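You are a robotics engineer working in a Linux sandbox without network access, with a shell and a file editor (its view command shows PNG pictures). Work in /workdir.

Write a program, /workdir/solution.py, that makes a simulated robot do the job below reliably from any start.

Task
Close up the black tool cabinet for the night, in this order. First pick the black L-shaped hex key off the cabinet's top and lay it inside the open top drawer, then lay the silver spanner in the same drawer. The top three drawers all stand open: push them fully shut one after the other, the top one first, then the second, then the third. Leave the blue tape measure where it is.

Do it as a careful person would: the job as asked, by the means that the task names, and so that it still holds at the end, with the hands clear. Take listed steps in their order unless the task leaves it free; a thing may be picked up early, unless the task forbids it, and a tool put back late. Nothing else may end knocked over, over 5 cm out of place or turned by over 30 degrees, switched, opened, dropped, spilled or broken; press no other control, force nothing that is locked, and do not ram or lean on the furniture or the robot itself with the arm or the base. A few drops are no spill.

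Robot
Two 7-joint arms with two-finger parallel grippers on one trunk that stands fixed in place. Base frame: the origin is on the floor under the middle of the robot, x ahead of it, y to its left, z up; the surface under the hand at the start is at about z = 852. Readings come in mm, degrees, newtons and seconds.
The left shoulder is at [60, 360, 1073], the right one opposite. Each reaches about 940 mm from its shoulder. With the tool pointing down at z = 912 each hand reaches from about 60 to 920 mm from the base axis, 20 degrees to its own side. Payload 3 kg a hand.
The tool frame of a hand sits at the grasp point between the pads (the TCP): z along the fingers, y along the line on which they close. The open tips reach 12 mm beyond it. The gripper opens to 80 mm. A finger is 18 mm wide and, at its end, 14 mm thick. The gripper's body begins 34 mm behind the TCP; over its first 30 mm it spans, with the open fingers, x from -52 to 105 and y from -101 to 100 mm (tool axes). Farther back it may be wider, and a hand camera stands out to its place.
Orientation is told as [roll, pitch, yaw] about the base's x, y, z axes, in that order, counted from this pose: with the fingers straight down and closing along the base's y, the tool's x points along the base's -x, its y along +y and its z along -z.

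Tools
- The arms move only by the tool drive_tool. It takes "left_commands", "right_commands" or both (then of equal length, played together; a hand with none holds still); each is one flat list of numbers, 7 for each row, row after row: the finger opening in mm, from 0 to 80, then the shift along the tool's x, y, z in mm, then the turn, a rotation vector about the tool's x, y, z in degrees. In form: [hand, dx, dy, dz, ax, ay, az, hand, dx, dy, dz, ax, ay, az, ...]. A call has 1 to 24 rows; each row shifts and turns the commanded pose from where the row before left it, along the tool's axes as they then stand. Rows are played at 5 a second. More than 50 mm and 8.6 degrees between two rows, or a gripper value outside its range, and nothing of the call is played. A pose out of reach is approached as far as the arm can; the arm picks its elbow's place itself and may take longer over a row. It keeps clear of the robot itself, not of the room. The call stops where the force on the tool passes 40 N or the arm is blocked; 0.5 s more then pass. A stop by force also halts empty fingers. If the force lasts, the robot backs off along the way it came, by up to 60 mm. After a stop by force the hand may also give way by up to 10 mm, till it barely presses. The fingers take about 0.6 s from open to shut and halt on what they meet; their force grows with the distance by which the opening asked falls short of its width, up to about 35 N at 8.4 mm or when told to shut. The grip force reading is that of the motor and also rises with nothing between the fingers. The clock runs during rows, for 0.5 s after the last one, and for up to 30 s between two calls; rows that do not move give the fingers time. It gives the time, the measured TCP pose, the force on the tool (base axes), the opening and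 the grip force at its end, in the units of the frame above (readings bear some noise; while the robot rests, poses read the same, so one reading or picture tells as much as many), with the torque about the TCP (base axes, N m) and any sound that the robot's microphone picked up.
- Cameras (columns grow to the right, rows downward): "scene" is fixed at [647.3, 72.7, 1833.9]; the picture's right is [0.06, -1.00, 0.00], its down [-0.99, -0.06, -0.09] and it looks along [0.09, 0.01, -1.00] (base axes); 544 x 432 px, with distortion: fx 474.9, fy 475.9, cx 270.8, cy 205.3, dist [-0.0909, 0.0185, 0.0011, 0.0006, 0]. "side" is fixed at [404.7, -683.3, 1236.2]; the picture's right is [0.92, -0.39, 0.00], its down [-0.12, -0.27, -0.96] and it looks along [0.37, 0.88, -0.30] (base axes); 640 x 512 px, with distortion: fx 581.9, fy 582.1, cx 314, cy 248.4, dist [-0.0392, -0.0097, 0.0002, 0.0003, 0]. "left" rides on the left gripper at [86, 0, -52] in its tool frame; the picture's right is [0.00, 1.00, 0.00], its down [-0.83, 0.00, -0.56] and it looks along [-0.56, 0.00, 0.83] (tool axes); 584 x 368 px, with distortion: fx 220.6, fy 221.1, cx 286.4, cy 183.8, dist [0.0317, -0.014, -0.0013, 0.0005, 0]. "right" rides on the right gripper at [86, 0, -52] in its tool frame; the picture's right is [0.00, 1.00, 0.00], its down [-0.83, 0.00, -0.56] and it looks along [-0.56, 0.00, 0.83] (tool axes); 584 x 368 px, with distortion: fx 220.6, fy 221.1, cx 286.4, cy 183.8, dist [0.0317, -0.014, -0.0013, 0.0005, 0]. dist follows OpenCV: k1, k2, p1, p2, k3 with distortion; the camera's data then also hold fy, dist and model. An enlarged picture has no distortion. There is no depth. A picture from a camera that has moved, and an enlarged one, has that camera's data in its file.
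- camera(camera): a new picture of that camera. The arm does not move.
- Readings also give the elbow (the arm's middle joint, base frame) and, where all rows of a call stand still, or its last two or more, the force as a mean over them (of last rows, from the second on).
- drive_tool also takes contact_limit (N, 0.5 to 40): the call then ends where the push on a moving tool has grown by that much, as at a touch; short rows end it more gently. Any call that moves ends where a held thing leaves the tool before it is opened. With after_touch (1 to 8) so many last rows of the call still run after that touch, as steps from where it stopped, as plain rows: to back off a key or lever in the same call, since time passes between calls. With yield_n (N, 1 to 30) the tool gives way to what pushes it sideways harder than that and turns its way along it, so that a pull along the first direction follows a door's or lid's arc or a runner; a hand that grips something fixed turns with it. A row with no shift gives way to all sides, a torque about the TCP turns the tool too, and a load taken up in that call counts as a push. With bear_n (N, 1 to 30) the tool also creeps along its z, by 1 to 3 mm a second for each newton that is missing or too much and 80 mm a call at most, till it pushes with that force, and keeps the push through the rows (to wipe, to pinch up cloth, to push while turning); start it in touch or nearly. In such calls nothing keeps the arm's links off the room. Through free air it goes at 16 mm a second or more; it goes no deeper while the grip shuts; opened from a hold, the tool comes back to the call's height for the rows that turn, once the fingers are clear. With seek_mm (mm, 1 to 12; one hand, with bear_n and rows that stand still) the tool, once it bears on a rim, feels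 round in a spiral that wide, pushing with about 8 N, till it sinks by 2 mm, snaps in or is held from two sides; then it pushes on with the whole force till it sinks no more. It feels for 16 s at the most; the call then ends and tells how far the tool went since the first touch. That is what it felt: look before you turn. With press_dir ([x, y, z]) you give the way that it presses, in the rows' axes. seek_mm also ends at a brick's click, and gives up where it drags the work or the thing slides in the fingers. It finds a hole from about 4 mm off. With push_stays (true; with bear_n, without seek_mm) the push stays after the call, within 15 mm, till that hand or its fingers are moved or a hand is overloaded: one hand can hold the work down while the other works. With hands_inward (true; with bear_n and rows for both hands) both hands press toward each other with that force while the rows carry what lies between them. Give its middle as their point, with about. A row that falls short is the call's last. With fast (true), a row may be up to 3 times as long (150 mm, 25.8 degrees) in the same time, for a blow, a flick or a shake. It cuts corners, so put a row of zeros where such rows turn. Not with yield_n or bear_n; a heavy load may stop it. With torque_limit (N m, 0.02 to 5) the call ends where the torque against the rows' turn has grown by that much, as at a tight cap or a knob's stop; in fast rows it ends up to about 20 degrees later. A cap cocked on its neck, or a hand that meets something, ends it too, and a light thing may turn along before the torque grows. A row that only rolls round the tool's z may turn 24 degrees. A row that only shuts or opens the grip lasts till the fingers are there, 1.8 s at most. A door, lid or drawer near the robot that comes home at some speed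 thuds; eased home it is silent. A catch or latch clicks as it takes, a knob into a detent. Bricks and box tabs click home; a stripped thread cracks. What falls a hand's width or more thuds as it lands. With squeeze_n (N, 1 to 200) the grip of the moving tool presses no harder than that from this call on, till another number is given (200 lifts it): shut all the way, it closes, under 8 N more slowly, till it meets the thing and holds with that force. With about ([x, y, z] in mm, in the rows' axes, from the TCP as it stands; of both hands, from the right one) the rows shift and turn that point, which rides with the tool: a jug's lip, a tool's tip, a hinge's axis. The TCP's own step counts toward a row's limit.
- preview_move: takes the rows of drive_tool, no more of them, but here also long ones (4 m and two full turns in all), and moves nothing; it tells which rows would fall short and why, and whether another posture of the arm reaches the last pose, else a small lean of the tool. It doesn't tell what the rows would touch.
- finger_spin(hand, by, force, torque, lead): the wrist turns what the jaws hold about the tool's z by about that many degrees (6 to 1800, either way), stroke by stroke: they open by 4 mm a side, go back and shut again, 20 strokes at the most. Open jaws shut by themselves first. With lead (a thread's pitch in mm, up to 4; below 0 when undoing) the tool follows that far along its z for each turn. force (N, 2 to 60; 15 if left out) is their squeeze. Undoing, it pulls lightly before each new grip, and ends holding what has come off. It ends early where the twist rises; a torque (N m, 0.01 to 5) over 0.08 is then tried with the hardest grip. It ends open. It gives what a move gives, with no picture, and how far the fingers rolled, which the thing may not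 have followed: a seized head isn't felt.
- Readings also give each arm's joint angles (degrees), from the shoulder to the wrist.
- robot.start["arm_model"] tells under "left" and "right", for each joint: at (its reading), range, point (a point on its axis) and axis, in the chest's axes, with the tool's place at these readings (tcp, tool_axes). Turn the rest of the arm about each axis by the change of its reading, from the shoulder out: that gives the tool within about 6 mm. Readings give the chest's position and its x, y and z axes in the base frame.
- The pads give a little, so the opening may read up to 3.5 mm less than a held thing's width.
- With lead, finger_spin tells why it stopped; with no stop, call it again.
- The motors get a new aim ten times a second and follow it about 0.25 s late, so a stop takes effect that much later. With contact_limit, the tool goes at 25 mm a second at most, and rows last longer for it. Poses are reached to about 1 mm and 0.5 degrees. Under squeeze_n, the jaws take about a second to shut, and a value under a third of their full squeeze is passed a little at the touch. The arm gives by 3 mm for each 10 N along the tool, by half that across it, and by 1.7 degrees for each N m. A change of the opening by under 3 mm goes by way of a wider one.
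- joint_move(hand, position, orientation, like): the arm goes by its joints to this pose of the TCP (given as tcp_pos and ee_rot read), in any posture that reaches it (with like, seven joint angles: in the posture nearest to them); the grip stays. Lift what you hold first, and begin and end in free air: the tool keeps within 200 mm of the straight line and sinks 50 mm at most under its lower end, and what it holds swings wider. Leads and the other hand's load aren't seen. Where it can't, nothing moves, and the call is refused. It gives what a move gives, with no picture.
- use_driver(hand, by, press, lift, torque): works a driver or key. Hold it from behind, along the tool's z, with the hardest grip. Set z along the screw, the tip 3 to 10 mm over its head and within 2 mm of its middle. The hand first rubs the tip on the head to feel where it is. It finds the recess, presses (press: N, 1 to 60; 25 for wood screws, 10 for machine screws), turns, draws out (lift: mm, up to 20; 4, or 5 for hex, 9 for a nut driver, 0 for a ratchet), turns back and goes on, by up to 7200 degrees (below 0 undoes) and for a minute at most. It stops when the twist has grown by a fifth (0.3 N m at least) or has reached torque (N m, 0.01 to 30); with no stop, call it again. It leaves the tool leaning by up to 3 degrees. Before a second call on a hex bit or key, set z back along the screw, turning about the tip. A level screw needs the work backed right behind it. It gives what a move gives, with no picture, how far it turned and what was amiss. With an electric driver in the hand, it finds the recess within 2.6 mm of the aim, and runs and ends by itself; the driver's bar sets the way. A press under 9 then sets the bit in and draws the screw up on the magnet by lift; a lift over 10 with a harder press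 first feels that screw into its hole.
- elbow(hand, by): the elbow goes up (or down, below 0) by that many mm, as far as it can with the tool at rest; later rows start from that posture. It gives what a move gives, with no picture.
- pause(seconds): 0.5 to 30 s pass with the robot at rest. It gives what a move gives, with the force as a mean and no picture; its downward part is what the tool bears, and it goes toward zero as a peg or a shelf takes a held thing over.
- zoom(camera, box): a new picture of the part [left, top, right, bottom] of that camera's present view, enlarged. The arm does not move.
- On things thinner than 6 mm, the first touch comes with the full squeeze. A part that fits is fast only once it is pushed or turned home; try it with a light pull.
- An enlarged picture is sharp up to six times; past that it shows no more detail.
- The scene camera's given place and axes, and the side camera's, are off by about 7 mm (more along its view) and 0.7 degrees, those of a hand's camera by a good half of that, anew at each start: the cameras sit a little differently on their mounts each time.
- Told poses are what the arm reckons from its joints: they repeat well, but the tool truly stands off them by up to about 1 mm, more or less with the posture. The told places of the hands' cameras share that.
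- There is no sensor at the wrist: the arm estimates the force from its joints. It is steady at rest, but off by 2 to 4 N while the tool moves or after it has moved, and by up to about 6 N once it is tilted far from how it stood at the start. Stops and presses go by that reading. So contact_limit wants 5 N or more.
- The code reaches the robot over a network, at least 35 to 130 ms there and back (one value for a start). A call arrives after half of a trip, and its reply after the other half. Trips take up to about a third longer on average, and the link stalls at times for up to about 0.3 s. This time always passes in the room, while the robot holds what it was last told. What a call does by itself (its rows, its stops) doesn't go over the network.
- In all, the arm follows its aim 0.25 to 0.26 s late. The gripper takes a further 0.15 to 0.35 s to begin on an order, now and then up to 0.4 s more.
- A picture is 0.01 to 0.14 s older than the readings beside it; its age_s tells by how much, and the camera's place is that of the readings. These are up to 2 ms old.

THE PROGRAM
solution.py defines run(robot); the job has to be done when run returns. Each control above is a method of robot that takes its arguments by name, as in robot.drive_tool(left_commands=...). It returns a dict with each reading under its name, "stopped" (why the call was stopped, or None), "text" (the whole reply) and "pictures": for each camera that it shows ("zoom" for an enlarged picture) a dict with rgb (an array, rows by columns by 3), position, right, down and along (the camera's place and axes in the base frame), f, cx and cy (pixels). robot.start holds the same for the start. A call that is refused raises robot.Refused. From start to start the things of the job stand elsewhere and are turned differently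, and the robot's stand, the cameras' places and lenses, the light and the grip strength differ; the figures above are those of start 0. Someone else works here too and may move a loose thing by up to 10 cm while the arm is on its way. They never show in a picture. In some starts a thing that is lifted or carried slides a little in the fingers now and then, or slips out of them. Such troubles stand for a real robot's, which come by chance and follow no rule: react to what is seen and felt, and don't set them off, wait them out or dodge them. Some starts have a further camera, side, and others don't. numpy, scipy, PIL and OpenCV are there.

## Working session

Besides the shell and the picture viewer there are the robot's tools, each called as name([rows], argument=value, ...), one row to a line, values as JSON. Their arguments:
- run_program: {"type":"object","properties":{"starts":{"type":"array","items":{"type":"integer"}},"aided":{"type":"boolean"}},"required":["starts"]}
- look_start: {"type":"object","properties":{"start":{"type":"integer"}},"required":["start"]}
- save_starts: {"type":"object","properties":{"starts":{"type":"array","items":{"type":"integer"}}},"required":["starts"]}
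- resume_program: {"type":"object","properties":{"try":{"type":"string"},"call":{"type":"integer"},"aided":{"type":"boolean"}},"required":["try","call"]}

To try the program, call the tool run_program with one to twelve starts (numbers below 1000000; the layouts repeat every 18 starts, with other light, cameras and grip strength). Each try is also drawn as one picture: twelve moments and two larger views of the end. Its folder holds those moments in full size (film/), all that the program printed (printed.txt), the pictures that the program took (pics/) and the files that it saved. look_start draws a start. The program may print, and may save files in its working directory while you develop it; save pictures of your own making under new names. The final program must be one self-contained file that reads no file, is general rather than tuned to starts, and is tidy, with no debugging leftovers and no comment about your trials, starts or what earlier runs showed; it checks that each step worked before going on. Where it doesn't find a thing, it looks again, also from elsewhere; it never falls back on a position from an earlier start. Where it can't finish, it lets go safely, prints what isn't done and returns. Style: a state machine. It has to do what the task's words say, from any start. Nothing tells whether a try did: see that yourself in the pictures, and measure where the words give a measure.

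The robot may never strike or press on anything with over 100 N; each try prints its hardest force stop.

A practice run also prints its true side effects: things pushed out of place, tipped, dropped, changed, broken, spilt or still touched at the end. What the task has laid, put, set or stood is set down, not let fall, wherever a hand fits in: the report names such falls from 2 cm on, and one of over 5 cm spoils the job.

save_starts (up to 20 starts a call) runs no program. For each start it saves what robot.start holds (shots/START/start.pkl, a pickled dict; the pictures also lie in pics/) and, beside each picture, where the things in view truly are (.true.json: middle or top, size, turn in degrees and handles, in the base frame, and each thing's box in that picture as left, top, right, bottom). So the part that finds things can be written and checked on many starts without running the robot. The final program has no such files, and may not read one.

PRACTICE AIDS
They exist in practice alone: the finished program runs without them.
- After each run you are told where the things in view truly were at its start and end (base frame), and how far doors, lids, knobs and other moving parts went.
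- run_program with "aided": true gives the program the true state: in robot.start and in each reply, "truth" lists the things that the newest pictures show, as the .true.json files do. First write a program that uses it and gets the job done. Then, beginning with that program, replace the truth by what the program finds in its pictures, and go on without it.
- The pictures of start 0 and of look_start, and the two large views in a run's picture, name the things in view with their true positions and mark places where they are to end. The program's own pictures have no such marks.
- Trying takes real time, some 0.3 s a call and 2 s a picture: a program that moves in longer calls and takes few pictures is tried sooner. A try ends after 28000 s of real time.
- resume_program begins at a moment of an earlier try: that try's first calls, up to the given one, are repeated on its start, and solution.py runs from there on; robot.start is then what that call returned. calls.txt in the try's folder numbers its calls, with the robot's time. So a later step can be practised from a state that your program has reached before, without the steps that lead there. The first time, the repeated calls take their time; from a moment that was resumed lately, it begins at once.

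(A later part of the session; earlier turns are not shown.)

```bash
cd /workdir/dev && wc -l src/*.py && cat src/00_head.py src/10_geom.py
```

```text
   17 src/00_head.py
  314 src/10_geom.py
  345 src/20_plan.py
  146 src/30_view.py
  146 src/32_survey.py
  153 src/34_things.py
  121 src/40_rig.py
   58 src/45_eyes.py
  336 src/50_job.py
 1636 total
"""Lay the hex key and the spanner in the tool cabinet's top drawer, then shut three drawers.

Lengths are in mm and angles in degrees. Plans are made in the cabinet's frame: a runs from the
middle of its face into it, b to the left, z up from the floor. A hand pose is (a, b, z, yaw, pitch):
the fingers always close along a level line, and with a positive pitch the hand's camera is uppermost.
"""
import copy
import itertools
from collections import Counter
from dataclasses import dataclass, field
from enum import Enum, auto

import cv2
import numpy as np
from scipy.optimize import minimize
from scipy.spatial.transform import Rotation

# ---------------------------------------------------------------- the robot and the things

HANDS = ("left", "right")
SIDE = {"left": 1.0, "right": -1.0}
WRIST_BACK, WRIST_OUT = 207.0, 88.0      # the wrist centre, behind the TCP and off the tool's axis
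UPPER_ARM, FOREARM, ELBOW_KINKS = 326.6, 392.8, (14.6, 12.1)
STRETCH = (300.0, 711.0)                 # usable distances from the shoulder to the wrist centre
TWIST = (-190.0, 100.0)                  # usable angles of the last joint
TOOL_DOWN = np.diag([-1.0, 1.0, -1.0])

DEPTH, HALF_WIDTH, TOP_Z, RIM_Z, RIM = 460.0, 340.0, 960.0, 972.0, 10.0
FLOOR_Z, WALL_Z, PANEL_Z, HANDLE_Z = 852.0, 909.0, 930.0, 924.0    # of the top drawer
HALF_DRAWER, HALF_PANEL, HALF_HANDLE = 303.0, 318.0, 295.0
PANEL, HANDLE, HANDLE_ROOT, LIP, DRAWER_STEP = 21.0, 32.5, 3.0, 24.0, 93.5
DRAWERS = ("top", "second", "third")
TRAVEL_Z = 1110.0


@dataclass(frozen=True)
class Shape:
    """A loose thing: rectangles (x0, x1, y0, y1) in its own frame, and where it can be pinched."""
    name: str
    parts: tuple
    height: float
    balance: tuple = (0.0, 0.0)
    holds: tuple = ()                    # (x, y, direction of the bar, its width)


KEY = Shape("hex key", ((-4.5, 104.5, -4.5, 4.5), (-4.5, 4.5, 4.5, 40.5)), 9.0, (37.0, 6.0),
            tuple((x, 0.0, 0.0, 9.0) for x in (24, 34, 44, 56, 68, 80, 92))
            + ((0.0, 26.0, 90.0, 9.0), (0.0, 32.0, 90.0, 9.0)))
SPANNER = Shape("spanner", ((-65.0, 58.0, -7.0, 7.0), (58.0, 87.0, -15.0, 15.0), (-87.0, -65.0, -11.0, 11.0)),
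                9.0, (2.0, 0.0), tuple((x, 0.0, 0.0, 13.0) for x in (-52, -39, -26, -13, 0, 13, 26, 42)))
TAPE = Shape("tape measure", ((-37.0, 37.0, -18.0, 18.0),), 67.0)


def turn(points, angle):
    """Turn points about the vertical; they may have two or more coordinates."""
    points = np.array(points, float)
    c, s = np.cos(np.radians(angle)), np.sin(np.radians(angle))
    x, y = points[..., 0].copy(), points[..., 1].copy()
    points[..., 0], points[..., 1] = c * x - s * y, s * x + c * y
    return points


def wrap(angle):
    return (angle + 180.0) % 360.0 - 180.0


def unit(vectors):
    return vectors / np.linalg.norm(vectors, axis=-1, keepdims=True)


def box(a0, a1, b0, b1, z0, z1):
    """A solid as (middle, half sizes, yaw)."""
    return [(a0 + a1) / 2, (b0 + b1) / 2, (z0 + z1) / 2, abs(a1 - a0) / 2, abs(b1 - b0) / 2, (z1 - z0) / 2, 0.0]


def balls(xs, ys, zs, radius):
    return [(x, y, z, radius) for x in xs for y in ys for z in zs]


def clearance(spheres, solids):
    """The least distance between spheres (x, y, z, radius) and solids; below zero they overlap."""
    spheres, solids = np.reshape(spheres, (-1, 4)), np.reshape(solids, (-1, 7))
    if not len(solids):
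        return np.inf
    offsets = np.abs(turn(spheres[:, None, :3] - solids[:, :3], -solids[:, 6])) - solids[:, 3:6]
    distance = np.linalg.norm(np.maximum(offsets, 0.0), axis=2) + np.minimum(offsets.max(axis=2), 0.0)
    return float((distance - spheres[:, 3:]).min())


@dataclass
class Thing:
    """A shape lying somewhere in the cabinet's frame."""
    shape: Shape
    at: np.ndarray
    yaw: float
    z: float = TOP_Z
    mirror: float = 1.0
    score: float = 0.0

    def spot(self, points):
        return self.at + turn(np.asarray(points, float) * (1.0, self.mirror), self.yaw)

    @property
    def middle(self):
        return self.spot(self.shape.balance)

    def moved(self, pivot, shift, angle):
        return Thing(self.shape, pivot + shift + turn(self.at - pivot, angle), self.yaw + angle, self.z, self.mirror)

    def apart(self, other):
        """How far the same thing has gone between two sightings, at the end that went farthest."""
        ends = [(x, y) for x0, x1, y0, y1 in self.shape.parts for x, y in ((x0, y0), (x1, y1))]
        return float(np.hypot(np.linalg.norm(self.spot(ends) - other.spot(ends), axis=1).max(), self.z - other.z))

    def corners(self):
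        return np.array([(*self.spot((x, y)), z) for x0, x1, y0, y1 in self.shape.parts
                         for x in (x0, x1) for y in (y0, y1) for z in (self.z, self.z + self.shape.height)])

    def solids(self):
        half = self.shape.height / 2
        return [[*self.spot(((x0 + x1) / 2, (y0 + y1) / 2)), self.z + half, (x1 - x0) / 2, (y1 - y0) / 2, half, self.yaw]
                for x0, x1, y0, y1 in self.shape.parts]

    def spheres(self):
        radius = 4.0
        points = self.spot([point for x0, x1, y0, y1 in self.shape.parts for point in itertools.product(
            np.linspace(x0 + radius, x1 - radius, int((x1 - x0) / 8) + 1),
            np.linspace(y0 + radius, y1 - radius, int((y1 - y0) / 8) + 1))])
        return np.c_[points, np.full(len(points), self.z + self.shape.height / 2), np.full(len(points), radius)]


BODY = np.array(
    balls((-10, 10), np.linspace(-92, 92, 15), (-44,), 10.0)
    + balls((-17, 17), np.linspace(-91, 91, 11), (-62, -80, -98), 12.0)
    + balls((-47, -33), (-11, 0, 11), (-49, -62, -75), 5.5)
    + [(94, 0, -66, 20.0), (75, 0, -75, 6.0), (60, 0, -82, 6.0), (45, 0, -88, 6.0)]
    + balls((0,), (0,), (-140, -175, -210, -250), 46.0) + balls((-14, 14), (-66, 66), (-130,), 23.0))


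def finger_spheres(opening):
    half = opening / 2
    return np.array([ball for side in (-1, 1) for ball in (
        balls((-7, 0, 7), side * (half + np.array([2, 7, 12])), (10, 4, -2), 2.0)
        + balls((-5, 5), (side * (half + 12),), (-9,), 5.0)
        + balls((-5, 5), (side * (half + 17),), (-18,), 5.5)
        + balls((-5, 5), (side * (half + 20),), (-28,), 6.0))])


def tool_axes(pose):
    """The tool's x, y and z as columns."""
    cy, sy = np.cos(np.radians(pose[3])), np.sin(np.radians(pose[3]))
    cp, sp = np.cos(np.radians(pose[4])), np.sin(np.radians(pose[4]))
    return np.array([[-cy * cp, -sy, -cy * sp], [-sy * cp, cy, -sy * sp], [sp, 0.0, -cp]])


def carried(spheres, pose):
    """Spheres given in the tool's frame, where they are at a pose."""
    return np.c_[pose[:3] + spheres[:, :3] @ tool_axes(pose).T, spheres[:, 3]]


def in_hand(spheres, pose):
    return np.c_[(spheres[:, :3] - pose[:3]) @ tool_axes(pose), spheres[:, 3]]


def tip_drop(pitch):
    """How far the fingertips' lowest edge hangs under the TCP."""
    return 12.0 * np.cos(np.radians(pitch)) + 9.0 * abs(np.sin(np.radians(pitch)))


def shifted(pose, a=0.0, b=0.0, z=0.0):
    return pose + np.array([a, b, z, 0.0, 0.0])


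def backed(pose, distance):
    """The pose drawn back along the fingers."""
    return shifted(pose, *(-distance * tool_axes(pose)[:, 2]))


def between(poses, step, turn_step):
    """The poses on the straight way through the given ones, the first left out."""
    way = []
    for start, end in zip(poses, poses[1:]):
        change = end - start
        count = int(max(1, np.ceil(np.linalg.norm(change[:3]) / step), np.ceil(np.hypot(*change[3:]) / turn_step)))
        way += [start + change * (i + 1) / count for i in range(count)]
    return way


@dataclass
class Cabinet:
    """Where the cabinet stands in the base frame and how far its drawers are out."""
    at: np.ndarray
    yaw: float
    out: list = field(default_factory=lambda: [0.0, 0.0, 0.0])

    def to_base(self, points):
        return turn(points, self.yaw) + np.append(self.at, 0.0)

    def from_base(self, points):
        return turn(np.asarray(points) - np.append(self.at, 0.0), -self.yaw)

    def shows(self, points, eye):
        """Which points just over the top, or over the top drawer's floor, lie in plain sight of an eye."""
        def within(z, a0, a1, half):
            crossing = points + (eye - points) * (z - points[..., 2:]) / (eye[2] - points[..., 2:])
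            return (crossing[..., 0] > a0 + 2.0) & (crossing[..., 0] < a1 - 2.0) & (np.abs(crossing[..., 1]) < half - 2.0)

        if points[..., 2].min() > TOP_Z:
            return np.all([within(z, RIM, DEPTH - RIM, HALF_WIDTH - RIM) for z in (TOP_Z, RIM_Z)], axis=0)
        return (np.all([within(z, PANEL - self.out[0], DEPTH, HALF_DRAWER - 4.0) for z in (FLOOR_Z, PANEL_Z)], axis=0)
                & np.all([within(z, -np.inf, 0.0, np.inf) for z in (PANEL_Z, RIM_Z)], axis=0))

    def has_room_for(self, thing):
        """Whether a thing, as it was seen, lies within the top's rim or the top drawer's walls."""
        a, b, _ = thing.corners().T
        if thing.z == TOP_Z:
            return a.min() > 0.0 and a.max() < DEPTH and np.abs(b).max() < HALF_WIDTH
        return a.min() > PANEL - 10.0 - self.out[0] and np.abs(b).max() < HALF_DRAWER + 6.0

    def drawer_solids(self, index):
        out, down = self.out[index], index * DRAWER_STEP
        return [box(-out, PANEL - out, -HALF_PANEL, HALF_PANEL, PANEL_Z - DRAWER_STEP - down, PANEL_Z - down),
                box(-out - HANDLE, -out, -HALF_HANDLE, HALF_HANDLE, HANDLE_Z - LIP - down, HANDLE_Z - down),
                box(-out, 1.0, -HALF_DRAWER, HALF_DRAWER, FLOOR_Z - 8.0 - down, FLOOR_Z - down),
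                *(box(-out, 1.0, side * (HALF_DRAWER - 4.0), side * HALF_DRAWER, FLOOR_Z - down, WALL_Z - down)
                  for side in (-1, 1))]

    def solids(self):
        """The cabinet, and the space behind and beside it, where other furniture stands."""
        return [box(0.0, DEPTH, -HALF_WIDTH, HALF_WIDTH, 0.0, TOP_Z),
                box(0.0, RIM, -HALF_WIDTH, HALF_WIDTH, TOP_Z - 20.0, RIM_Z + 1.0),
                box(DEPTH - RIM, DEPTH + 500.0, -2000.0, 2000.0, 0.0, 2500.0),
                box(-HANDLE, 0.0, -HALF_HANDLE, HALF_HANDLE, 0.0, HANDLE_Z - 3 * DRAWER_STEP),
                *(box(0.0, DEPTH, side * (HALF_WIDTH - RIM), side * HALF_WIDTH, TOP_Z - 20.0, RIM_Z + 1.0) for side in (-1, 1)),
                *(box(-20.0, DEPTH, side * 600.0, side * 2000.0, 0.0, 2500.0) for side in (-1, 1)),
                *(solid for index in range(3) for solid in self.drawer_solids(index))]


class Arm:
    """One arm's kinematics in the cabinet's frame: quick estimates of its reach, and its full postures."""

    def __init__(self, hand, start, cabinet):
        model, chest = start["arm_model"][hand], np.array(start["chest axes"])
        self.hand, self.side, self.ahead = hand, SIDE[hand], -cabinet.yaw
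        self.home, self.limits = np.array(model["at"]), np.array(model["range"])
        self.points = cabinet.from_base(start["chest position"] + np.array([*model["point"], model["tcp"]]) @ chest)
        self.axes = unit(turn(np.array([*model["axis"], *model["tool_axes"]]) @ chest, -cabinet.yaw))
        self.shoulder = self.points[0]

    def stretch(self, pose):
        along = tool_axes(pose)[:, 2]
        to_shoulder = self.shoulder - pose[:3] + WRIST_BACK * along
        axial = to_shoulder @ along
        return float(np.hypot(axial, np.linalg.norm(to_shoulder - axial * along) - WRIST_OUT))

    def bearing(self, pose):
        a, b, _ = backed(pose, WRIST_BACK)[:3] - self.shoulder
        return self.ahead + wrap(np.degrees(np.arctan2(b, a)) - self.ahead)

    def twist(self, pose):
        return self.side * (pose[3] - self.bearing(pose))

    def unwound(self, pose, twist=sum(TWIST) / 2):
        """The same pose with its yaw counted so that the last joint is nearest to this twist."""
        turns = np.round((twist - self.twist(pose)) / 360.0)
        return pose + np.array([0.0, 0.0, 0.0, 360.0 * self.side * turns, 0.0])

    def allows(self, pose):
        return STRETCH[0] <= self.stretch(pose) <= STRETCH[1] and TWIST[0] <= self.twist(pose) <= TWIST[1]

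    def spheres(self, pose):
        """The hand without its fingers, and the wrist."""
        along = tool_axes(pose)[:, 2]
        inward = turn((-1.0, 0.0, 0.0), self.bearing(pose))
        inward = unit(inward - (inward @ along) * along)
        wrist, across = pose[:3] - WRIST_BACK * along + WRIST_OUT * inward, np.cross(along, inward)
        return np.r_[carried(BODY, pose), [[*(wrist + offset * across), 48.0] for offset in (-45.0, 0.0, 45.0)]]

    def chain(self, joints):
        """A point and the axis of each joint, followed by the TCP and the tool's axes."""
        points, axes = self.points.copy(), self.axes.copy()
        turns = Rotation.from_rotvec(self.axes[:7] * (np.asarray(joints) - self.home)[:, None], degrees=True).as_matrix()
        for i in range(6, -1, -1):
            points[i + 1:] = points[i] + (points[i + 1:] - points[i]) @ turns[i].T
            axes[i + 1:] = axes[i + 1:] @ turns[i].T
        return points, axes

    def links(self, joints):
        """Spheres round the upper arm, the elbow, the forearm and the wrist."""
        points, axes = self.chain(joints)
        back = axes[4] * np.sign(axes[4] @ (points[3] - points[4]))
        return np.array([[*(points[0] + share * (points[2] - points[0])), 72.0] for share in (0.0, 0.33, 0.67, 1.0)]
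                        + [[*(points[3] + offset * axes[3]), 62.0] for offset in (-55.0, 55.0)]
                        + [[*(points[4] + distance * back), 62.0] for distance in (130.0, 210.0, 290.0, 370.0)]
                        + [[*(points[4] + distance * back + offset * axes[5]), 50.0]
                           for distance in (0.0, 90.0) for offset in (-80.0, 0.0, 80.0)])

    def plain_posture(self, pose):
        """Rough joint angles for a pose, with the whole arm in one upright plane."""
        bearing, stretch, along = self.bearing(pose), min(self.stretch(pose), STRETCH[1]), tool_axes(pose)[:, 2]
        outward = turn((1.0, 0.0, 0.0), bearing)
        lean = np.arctan2(along @ outward, -along[2])
        rise = pose[2] + WRIST_BACK * np.cos(lean) - WRIST_OUT * np.sin(lean) - self.shoulder[2]
        slope, at_shoulder, at_wrist = np.degrees([
            np.arcsin(np.clip(rise / stretch, -1.0, 1.0)),
            np.arccos((UPPER_ARM ** 2 + stretch ** 2 - FOREARM ** 2) / (2 * UPPER_ARM * stretch)),
            np.arccos((FOREARM ** 2 + stretch ** 2 - UPPER_ARM ** 2) / (2 * FOREARM * stretch))])
        upper, fore = slope + at_shoulder + ELBOW_KINKS[0], slope - at_wrist - ELBOW_KINKS[1]
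        return np.array([self.side * (self.ahead - bearing), 90.0 - upper, 0.0, upper - fore, 0.0,
                         90.0 + fore - np.degrees(lean), self.twist(pose)])

    def posture(self, pose, swivel, seed=None):
        """Joint angles for a pose, with the elbow swung sideways from the top by about swivel; else None."""
        joints, wanted = self.plain_posture(pose) if seed is None else seed, tool_axes(pose)
        low, high = (self.limits + (4.0, -4.0)).T
        ease = np.diag([0.0, 0.0, 20.0, 0.0, 30.0, 0.0, 0.0])
        for round_ in range(30):
            points, axes = self.chain(joints)
            error = np.r_[pose[:3] - points[7], 300.0 * Rotation.from_matrix(wanted @ axes[7:]).as_rotvec()]
            jacobian = np.r_[np.cross(axes[:7], points[7] - points[:7]).T, 300.0 * axes[:7].T]
            lean = np.r_[np.cross(axes[:3], axes[3])[:, 2], np.zeros(4)]
            wishes = np.r_[100.0 * (np.sin(np.radians(swivel)) - axes[3, 2]), -ease @ np.radians(joints)]
            stiffness = np.diag(np.where((joints <= low) | (joints >= high), 300.0, 50.0))
            step = np.degrees(np.linalg.lstsq(np.r_[3.0 * jacobian, [100.0 * lean], ease, stiffness],
                                              np.r_[3.0 * error, 0.85 ** round_ * wishes, np.zeros(7)], rcond=None)[0])
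            joints = np.clip(joints + step * min(1.0, 15.0 / np.abs(step).max()), low, high)
            if np.abs(step).max() < 0.4:
                break
        return joints if np.linalg.norm(error) < 5.0 else None
```

```bash
cd /workdir/dev && cat src/20_plan.py
```

```text
# ---------------------------------------------------------------- planning

BODY_ROOM, FINGER_ROOM, LOAD_ROOM, ARM_ROOM = 5.0, 2.0, 6.0, 20.0
HOVER_UP, HOVER_BACK = 24.0, 75.0
LIFT, RELEASE, PUSH_RUN_UP = 32.0, 22.0, 30.0


@dataclass
class Touch:
    """How a hand takes hold of a thing, and its way on from there."""
    hand: str
    pose: np.ndarray
    thing: Thing
    cost: float
    width: float = 0.0                    # of the bar between the fingers; 0 for a press from above
    opening: float = 0.0
    swivel: float = 0.0
    way: list = None

    @property
    def above(self):
        return shifted(self.pose, z=HOVER_UP)

    @property
    def hover(self):
        return backed(self.above, HOVER_BACK)

    @property
    def approach(self):
        return [self.hover, backed(self.above, HOVER_BACK / 2), self.above, self.pose]

    @property
    def stations(self):
        return [self.hover, self.pose, self.way[-1]]

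    @property
    def load(self):
        return in_hand(self.thing.spheres(), self.pose)

    def resembles(self, other):
        change = np.abs(self.pose - other.pose)
        return self.hand == other.hand and np.linalg.norm(change[:3]) < 25.0 and change[3:].max() < 13.0

    def repeats(self, other):
        return self.resembles(other) and self.width == other.width and self.thing.apart(other.thing) < 10.0


@dataclass
class Push:
    """A straight push on a drawer's handle, while the hand may lean further over."""
    hand: str
    drawer: int
    b: float
    yaw: float
    pitches: tuple                        # at the start and at the end
    length: float
    cost: float = 0.0
    swivel: float = 0.0

    def pose(self, out):
        """The pose with the fingertips on the handle's lip when the drawer is out so far."""
        pitch = np.interp(out, (15.0, self.length), self.pitches[::-1])
        pose = np.array([-HANDLE - out, self.b, HANDLE_Z - LIP / 2 - self.drawer * DRAWER_STEP, self.yaw, pitch])
        tips = np.array([(-9.0, y, 12.0) for y in (-14.0, 14.0)]) @ tool_axes(pose).T
        return shifted(pose, -tips[:, 0].max(), 0.0, -tips[0, 2])

    @property
    def stations(self):
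        return [self.pose(share * self.length) for share in (1.0, 0.5, 0.0)]

    def repeats(self, other):
        return self.hand == other.hand and abs(self.b - other.b) < 75.0


class Planner:
    """Finds poses and ways that the arms reach and that keep clear of the cabinet and the things."""

    def __init__(self, cabinet, arms, others, failed=()):
        self.cabinet, self.arms, self.failed = cabinet, arms, failed
        self.loose = [solid for thing in others for solid in thing.solids()]
        self.solids = np.array(cabinet.solids() + self.loose)

    def standing_on(self, z):
        """The solids that rise above a surface."""
        return self.solids[self.solids[:, 2] + self.solids[:, 5] > z + 1.0]

    def room(self, hand, pose, opening, load=None):
        """The clearance of a hand in free air, with what it holds."""
        spheres = [self.arms[hand].spheres(pose), carried(finger_spheres(opening), pose)]
        if load is not None:
            spheres.append(carried(load, pose))
        return clearance(np.vstack(spheres), self.solids)

    def passable(self, hand, poses, opening, load=None, room=LOAD_ROOM):
        way = between(poses, 20.0, 8.0)
        return (all(self.arms[hand].allows(pose) for pose in way)
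                and all(self.room(hand, pose, opening, load) >= room for pose in way))

    def elbow(self, hand, poses):
        """The swivel that takes the arm best through the poses, and its cost; None if none does."""
        arm, best = self.arms[hand], None
        for swivel in (0.0, -15.0, 15.0, -30.0, 30.0):
            joints, cost = None, 0.0
            for pose in poses:
                joints = arm.posture(pose, swivel, joints)
                room = -np.inf if joints is None else clearance(arm.links(joints), self.solids)
                if room < ARM_ROOM:
                    break
                slack = np.abs(arm.limits - joints[:, None]).min()
                cost = max(cost, 0.1 * abs(swivel) + 0.25 * max(0.0, 80.0 - room) + 0.5 * max(0.0, 20.0 - slack)
                           + 0.1 * max(0.0, abs(joints[4]) - 50.0))
            else:
                if best is None or cost < best[1]:
                    best = swivel, cost
            if best and best[1] <= 0.1 * (abs(swivel) + 15.0):
                break
        return best

    def route(self, hand, start, end, opening):
        """Waypoints for an empty hand: straight if that is clear, else upright over everything."""
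        arm = self.arms[hand]

        def raised(pose):
            return shifted(pose, z=max(0.0, TRAVEL_Z - pose[2]))

        def overhead(pose):
            high = raised(pose) * (1.0, 1.0, 1.0, 1.0, 0.0)
            while arm.stretch(high) > STRETCH[1] - 40.0:
                high = shifted(high, *(10.0 * unit(arm.shoulder[:2] - high[:2])))
            return high

        room = min(30.0, self.room(hand, start, opening) - 1.0, self.room(hand, end, opening) - 1.0)
        for middle in ([], [np.array([*end[:2], *start[2:]])], [np.array([*start[:2], *end[2:]])],
                       [overhead(start)], [overhead(end)], [raised(start)], [raised(end)],
                       [overhead(start), overhead(end)], [overhead(start), raised(end)], [raised(start), overhead(end)],
                       [raised(start), raised(end)]):
            if self.passable(hand, [start, *middle, end], opening, room=room):
                return [*middle, end]
        return [raised(start), overhead(start), overhead(end), raised(end), end]

    def hops(self, hand, start, waypoints, swivel):
        """A way in short steps, each with a swivel that keeps the elbow clear; the last has the given one."""
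        poses = between([start, *waypoints], 120.0, 35.0)
        return [(pose, (self.elbow(hand, [pose]) or (swivel,))[0]) for pose in poses[:-1]] + [(poses[-1], swivel)]

    def stands(self, poses):
        """Of some poses (hand, pose), those that are well in reach and clear, with their swivels, easiest first."""
        found = []
        for hand, pose in poses:
            arm = self.arms[hand]
            pose = arm.unwound(pose)
            elbow = arm.allows(pose) and self.room(hand, pose, 80.0) > 40.0 and self.elbow(hand, [pose])
            if elbow:
                found.append((elbow[1] + 0.02 * abs(arm.stretch(pose) - 550.0) + 0.02 * abs(arm.twist(pose)), hand, pose, elbow[0]))
        return [stand[1:] for stand in sorted(found, key=lambda each: each[0])]

    def parking(self, hand):
        """A pose before the shoulder, as far to the side as the room allows."""
        arm = self.arms[hand]
        for angle in arm.ahead + arm.side * np.array([30.0, 15.0, 0.0]):
            pose = np.array([*(arm.shoulder + turn((340.0, 0.0, 130.0), angle)), angle, 0.0])
            if self.room(hand, pose, 80.0) > 80.0:
                break
        return pose

    def ranked(self, touches, steps, like, most):
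        """The best few touches that pass all the steps; each step may add to their cost."""
        good = []
        for touch in sorted(touches, key=lambda each: each.cost):
            bound = good[0].cost + 6.0 if good else np.inf
            if touch.cost > bound or len(good) == most:
                break
            wanted = (like is None or touch.resembles(like)) and not any(touch.repeats(other) for other in self.failed)
            if wanted and all(step(touch) and touch.cost < bound for step in steps):
                good = sorted(good + [touch], key=lambda each: each.cost)
        return good

    def fit_body(self, touch):
        arm = self.arms[touch.hand]
        if not all(arm.allows(pose) for pose in touch.approach):
            return False
        room = clearance(np.vstack([arm.spheres(pose) for pose in touch.approach]), self.solids)
        touch.cost += 1.5 * max(0.0, 14.0 - room)
        return room >= BODY_ROOM

    def fit_elbow(self, touch):
        found = self.elbow(touch.hand, touch.stations)
        if found:
            touch.swivel, touch.cost = found[0], touch.cost + found[1]
        return bool(found)

    # ------------------------------------------------------------ lifting a thing into the drawer

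    def picks(self, thing, like=None, most=10):
        """Pinches by which a thing can be lifted and laid in the drawer, best first."""
        touches = []
        for (x, y, direction, width), arm, flip, pitch in itertools.product(
                thing.shape.holds, self.arms.values(), (0.0, 180.0), np.arange(-20.0, 31.0, 5.0)):
            spot = thing.spot((x, y))
            offset = np.linalg.norm(spot - thing.middle)
            pose = arm.unwound(np.array([*spot, thing.z + tip_drop(pitch), thing.yaw + direction + flip, pitch]))
            if offset < 45.0 and arm.allows(pose):
                cost = (0.5 * abs(pitch) + 0.25 * offset + 0.002 * offset ** 2
                        + 0.25 * max(0.0, arm.stretch(pose) - 680.0) + 0.03 * abs(arm.twist(pose)))
                touches.append(Touch(arm.hand, pose, thing, cost, width))
        return self.ranked(touches, (self.fit_body, self.fit_fingers, self.fit_carry, self.fit_elbow), like, most)

    def fit_fingers(self, touch):
        """Give a pinch the opening that leaves its fingers the most room."""
        around, best = self.standing_on(touch.thing.z), -np.inf
        near = np.r_[around, touch.thing.solids()]
        for opening in touch.width + np.array([4, 6, 8, 11, 15, 20, 26, 34]):
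            fingers = [carried(finger_spheres(opening), pose) for pose in touch.approach[2:]]
            if clearance(fingers[-1], around) < 0.5:
                break
            room = min(12.0, clearance(np.vstack(fingers), near))
            if room > best:
                best, touch.opening = room, opening
        touch.cost += 0.25 * (12.0 - best) ** 2
        return best >= FINGER_ROOM and self.passable(touch.hand, touch.approach[:3], touch.opening, room=3.0)

    def fit_carry(self, touch):
        found = self.carry_way(touch.hand, touch.pose, touch.load, touch.width)
        if found:
            touch.way, touch.cost = found[0], touch.cost + found[1]
        return bool(found)

    def carry_way(self, hand, start, load, width):
        """The lowest clear way from a pose to a berth, and its cost; None if there is none."""
        for cost, berth in itertools.islice(self.berths(hand, start, load, width), 8):
            for lift in (LIFT, 55.0, 85.0, TOP_Z - FLOOR_Z + LIFT):
                up, over = shifted(start, z=lift), shifted(berth, z=start[2] + lift - berth[2])
                for way in ([up, over], [up, np.array([*over[:3], *up[3:]]), over]):
                    if self.passable(hand, way, width, load):
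                        return [*way, berth], cost + 0.1 * (lift - LIFT)
        return None

    def berths(self, hand, start, load, width):
        """Poses that lay the load on the drawer's floor, best first, each with its cost."""
        arm, pitch = self.arms[hand], start[4]
        gap, found = self.cabinet.out[0] - PANEL, []
        low = np.r_[finger_spheres(width + RELEASE), load]
        for yaw in np.arange(0.0, 360.0, 6.0):
            pose = np.array([0.0, 0.0, FLOOR_Z + tip_drop(pitch), yaw, pitch])
            a, _, z, radius = carried(np.r_[BODY, low], pose).T
            inner = (a + radius)[z - radius < RIM_Z + 5.0].max()
            outer = (a - radius)[z - radius < PANEL_Z + 5.0].min()
            spare = (gap - inner + outer) / 2
            if spare < LOAD_ROOM:
                continue
            for b in np.arange(-200.0, 201.0, 40.0):
                berth = arm.unwound(shifted(pose, -inner - spare, b))
                if arm.allows(berth):
                    found.append((2.0 * max(0.0, 18.0 - spare) + 0.04 * abs(berth[3] - start[3]) + 0.015 * abs(b - start[1])
                                  + 0.01 * abs(b) + 0.1 * max(0.0, abs(arm.stretch(berth) - 550.0) - 110.0), spare, berth))
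        around, laid = self.standing_on(FLOOR_Z), [solid for solid in self.loose if solid[2] < TOP_Z]
        for cost, spare, berth in sorted(found, key=lambda each: each[0])[:150]:
            needed = max(LOAD_ROOM, min(spare, 14.0) - 2.0)
            if (clearance(carried(low, berth), laid) > 30.0 and clearance(carried(low, berth), around) >= needed
                    and clearance(arm.spheres(berth), self.solids) >= needed):
                yield cost, berth

    # ------------------------------------------------------------ sliding a thing to where it can be lifted

    def slides(self, thing, like=None):
        """Presses with shut fingertips on a thing's back, which draw it to a better place, best first."""
        if thing.z != TOP_Z:
            return []
        touches = []
        tips = [(0.0, x) for x in (-6.0, 0.0, 6.0)] + [(pitch, -9.0 * np.sign(pitch)) for pitch in (-20.0, 20.0, 30.0, 40.0, 48.0)]
        for (x, y, direction, _), arm, yaw, (pitch, tip) in itertools.product(
                thing.shape.holds, self.arms.values(), np.arange(0.0, 360.0, 15.0), tips):
            spot = thing.spot((x, y))
            pose = np.array([*spot, thing.z + thing.shape.height, thing.yaw + direction + yaw, pitch])
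            pose = arm.unwound(shifted(pose, *(-tool_axes(pose) @ (tip, 0.0, 12.0))))
            if arm.allows(pose):
                lengthwise = abs(np.sin(np.radians(yaw))) ** 4 if tip else 0.0
                cost = (0.3 * abs(pitch) + 0.3 * np.linalg.norm(spot - thing.middle) + 15.0 * lengthwise
                        + 0.4 * max(0.0, arm.stretch(pose) - 680.0) + 0.03 * abs(arm.twist(pose)))
                touches.append(Touch(arm.hand, pose, thing, cost))
        havens = self.havens(thing)
        return self.ranked(touches, (self.fit_body, lambda touch: self.fit_slide(touch, havens), self.fit_elbow), like, 6)

    def lean_for(self, spot, direction):
        """The least pitch at which a hand reaches a bar on the top."""
        return next((pitch for pitch in np.arange(0.0, 26.0, 5.0) for arm in self.arms.values() for flip in (0.0, 180.0)
                     if arm.stretch(np.array([*spot, TOP_Z + tip_drop(pitch), direction + flip, pitch])) < 690.0), 60.0)

    def havens(self, thing):
        """Some places on the top from which the thing could be lifted, even if it turns a little, as (cost, thing lying there)."""
        x, y, direction, _ = min(thing.shape.holds, key=lambda hold: np.hypot(*np.subtract(hold[:2], thing.shape.balance)))
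        around, tall, found = self.standing_on(TOP_Z), [solid for solid in self.loose if solid[2] > RIM_Z], []
        for a, b, angle in itertools.product(np.arange(50.0, 260.0, 20.0), np.arange(-280.0, 281.0, 35.0), (0.0, -25.0, 25.0)):
            there = thing.moved(thing.middle, (a, b) - thing.middle, angle)
            spot = there.spot((x, y))
            leans = [self.lean_for(spot, there.yaw + direction + slip) for slip in (0.0, -12.0, 12.0)]
            if leans[0] > 25.0 or clearance(there.spheres(), around) < 20.0:
                continue
            swept = [thing.moved(thing.middle, share * (there.middle - thing.middle), share * angle).spheres()
                     for share in np.linspace(0.1, 1.0, 10)]
            tight = min(12.0, clearance(np.vstack(swept), around))
            if tight > min(5.0, clearance(thing.spheres(), around)):
                ball = [*spot, TOP_Z + 5.0, 0.0]
                found.append((0.6 * np.mean(leans) + 0.6 * max(0.0, 55.0 - clearance(ball, around)) + 0.15 * max(0.0, 130.0 - clearance(ball, tall))
                              + 0.03 * np.linalg.norm(there.middle - thing.middle) + 0.15 * abs(angle) + (12.0 - tight), there))
        return list(itertools.islice((haven for haven in sorted(found, key=lambda each: each[0])[:20] if self.picks(haven[1], most=1)), 6))

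    def fit_slide(self, touch, havens):
        arm, fingers, around = self.arms[touch.hand], finger_spheres(0.0), self.standing_on(TOP_Z)
        if clearance(np.vstack([carried(fingers, pose) for pose in touch.approach]), around) < 3.0:
            return False
        for cost, there in havens:
            angle = there.yaw - touch.thing.yaw
            end = np.array([*(there.middle + turn(touch.pose[:2] - touch.thing.middle, angle)), *(touch.pose[2:] + (0.0, angle, 0.0))])
            way = between([touch.pose, end, shifted(end, z=HOVER_UP), backed(shifted(end, z=HOVER_UP), HOVER_BACK)], 15.0, 6.0)
            if (all(arm.allows(pose) for pose in way)
                    and all(clearance(carried(fingers, pose), around) > 3.0 and clearance(arm.spheres(pose), self.solids) > BODY_ROOM
                            for pose in way)):
                touch.way, touch.cost = [end], touch.cost + cost
                return True
        return False

    # ------------------------------------------------------------ pushing a drawer

    def pushes(self, index, hand_at_work):
        """Ways to push a drawer shut with the fingertips on its handle, best first."""
        out, found = self.cabinet.out[index], []
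        shut = Cabinet(self.cabinet.at, self.cabinet.yaw, [0.0 if i == index else each for i, each in enumerate(self.cabinet.out)])
        solids = np.array(shut.solids() + self.loose)
        for arm, b, yaw, first, last in itertools.product(self.arms.values(), np.arange(-200.0, 201.0, 50.0), (0.0, -12.0, 12.0),
                                                          (-25.0, -35.0, -45.0), (-35.0, -45.0, -55.0)):
            push = Push(arm.hand, index, b, yaw, (first, last), out + PUSH_RUN_UP)
            start, end = push.pose(push.length), push.pose(0.0)
            if first < last or not (arm.allows(start) and arm.allows(end)):
                continue
            room = min(clearance(arm.spheres(end), solids), clearance(arm.spheres(push.pose(out)), self.solids))
            bend = min(arm.plain_posture(pose)[5] for pose in (start, end))
            if room > BODY_ROOM + 3.0:
                push.cost = (0.03 * abs(b) + 0.3 * abs(yaw) + 0.15 * (first - last) + 0.06 * abs(arm.twist(start))
                             + 0.8 * max(0.0, 20.0 - room) + 0.3 * max(0.0, 10.0 - bend) + 6.0 * (arm.hand != hand_at_work)
                             + 0.1 * max(0.0, 430.0 - arm.stretch(start), arm.stretch(end) - 660.0))
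                found.append(push)
        return self.ranked(found, (self.fit_elbow,), None, 4)
```

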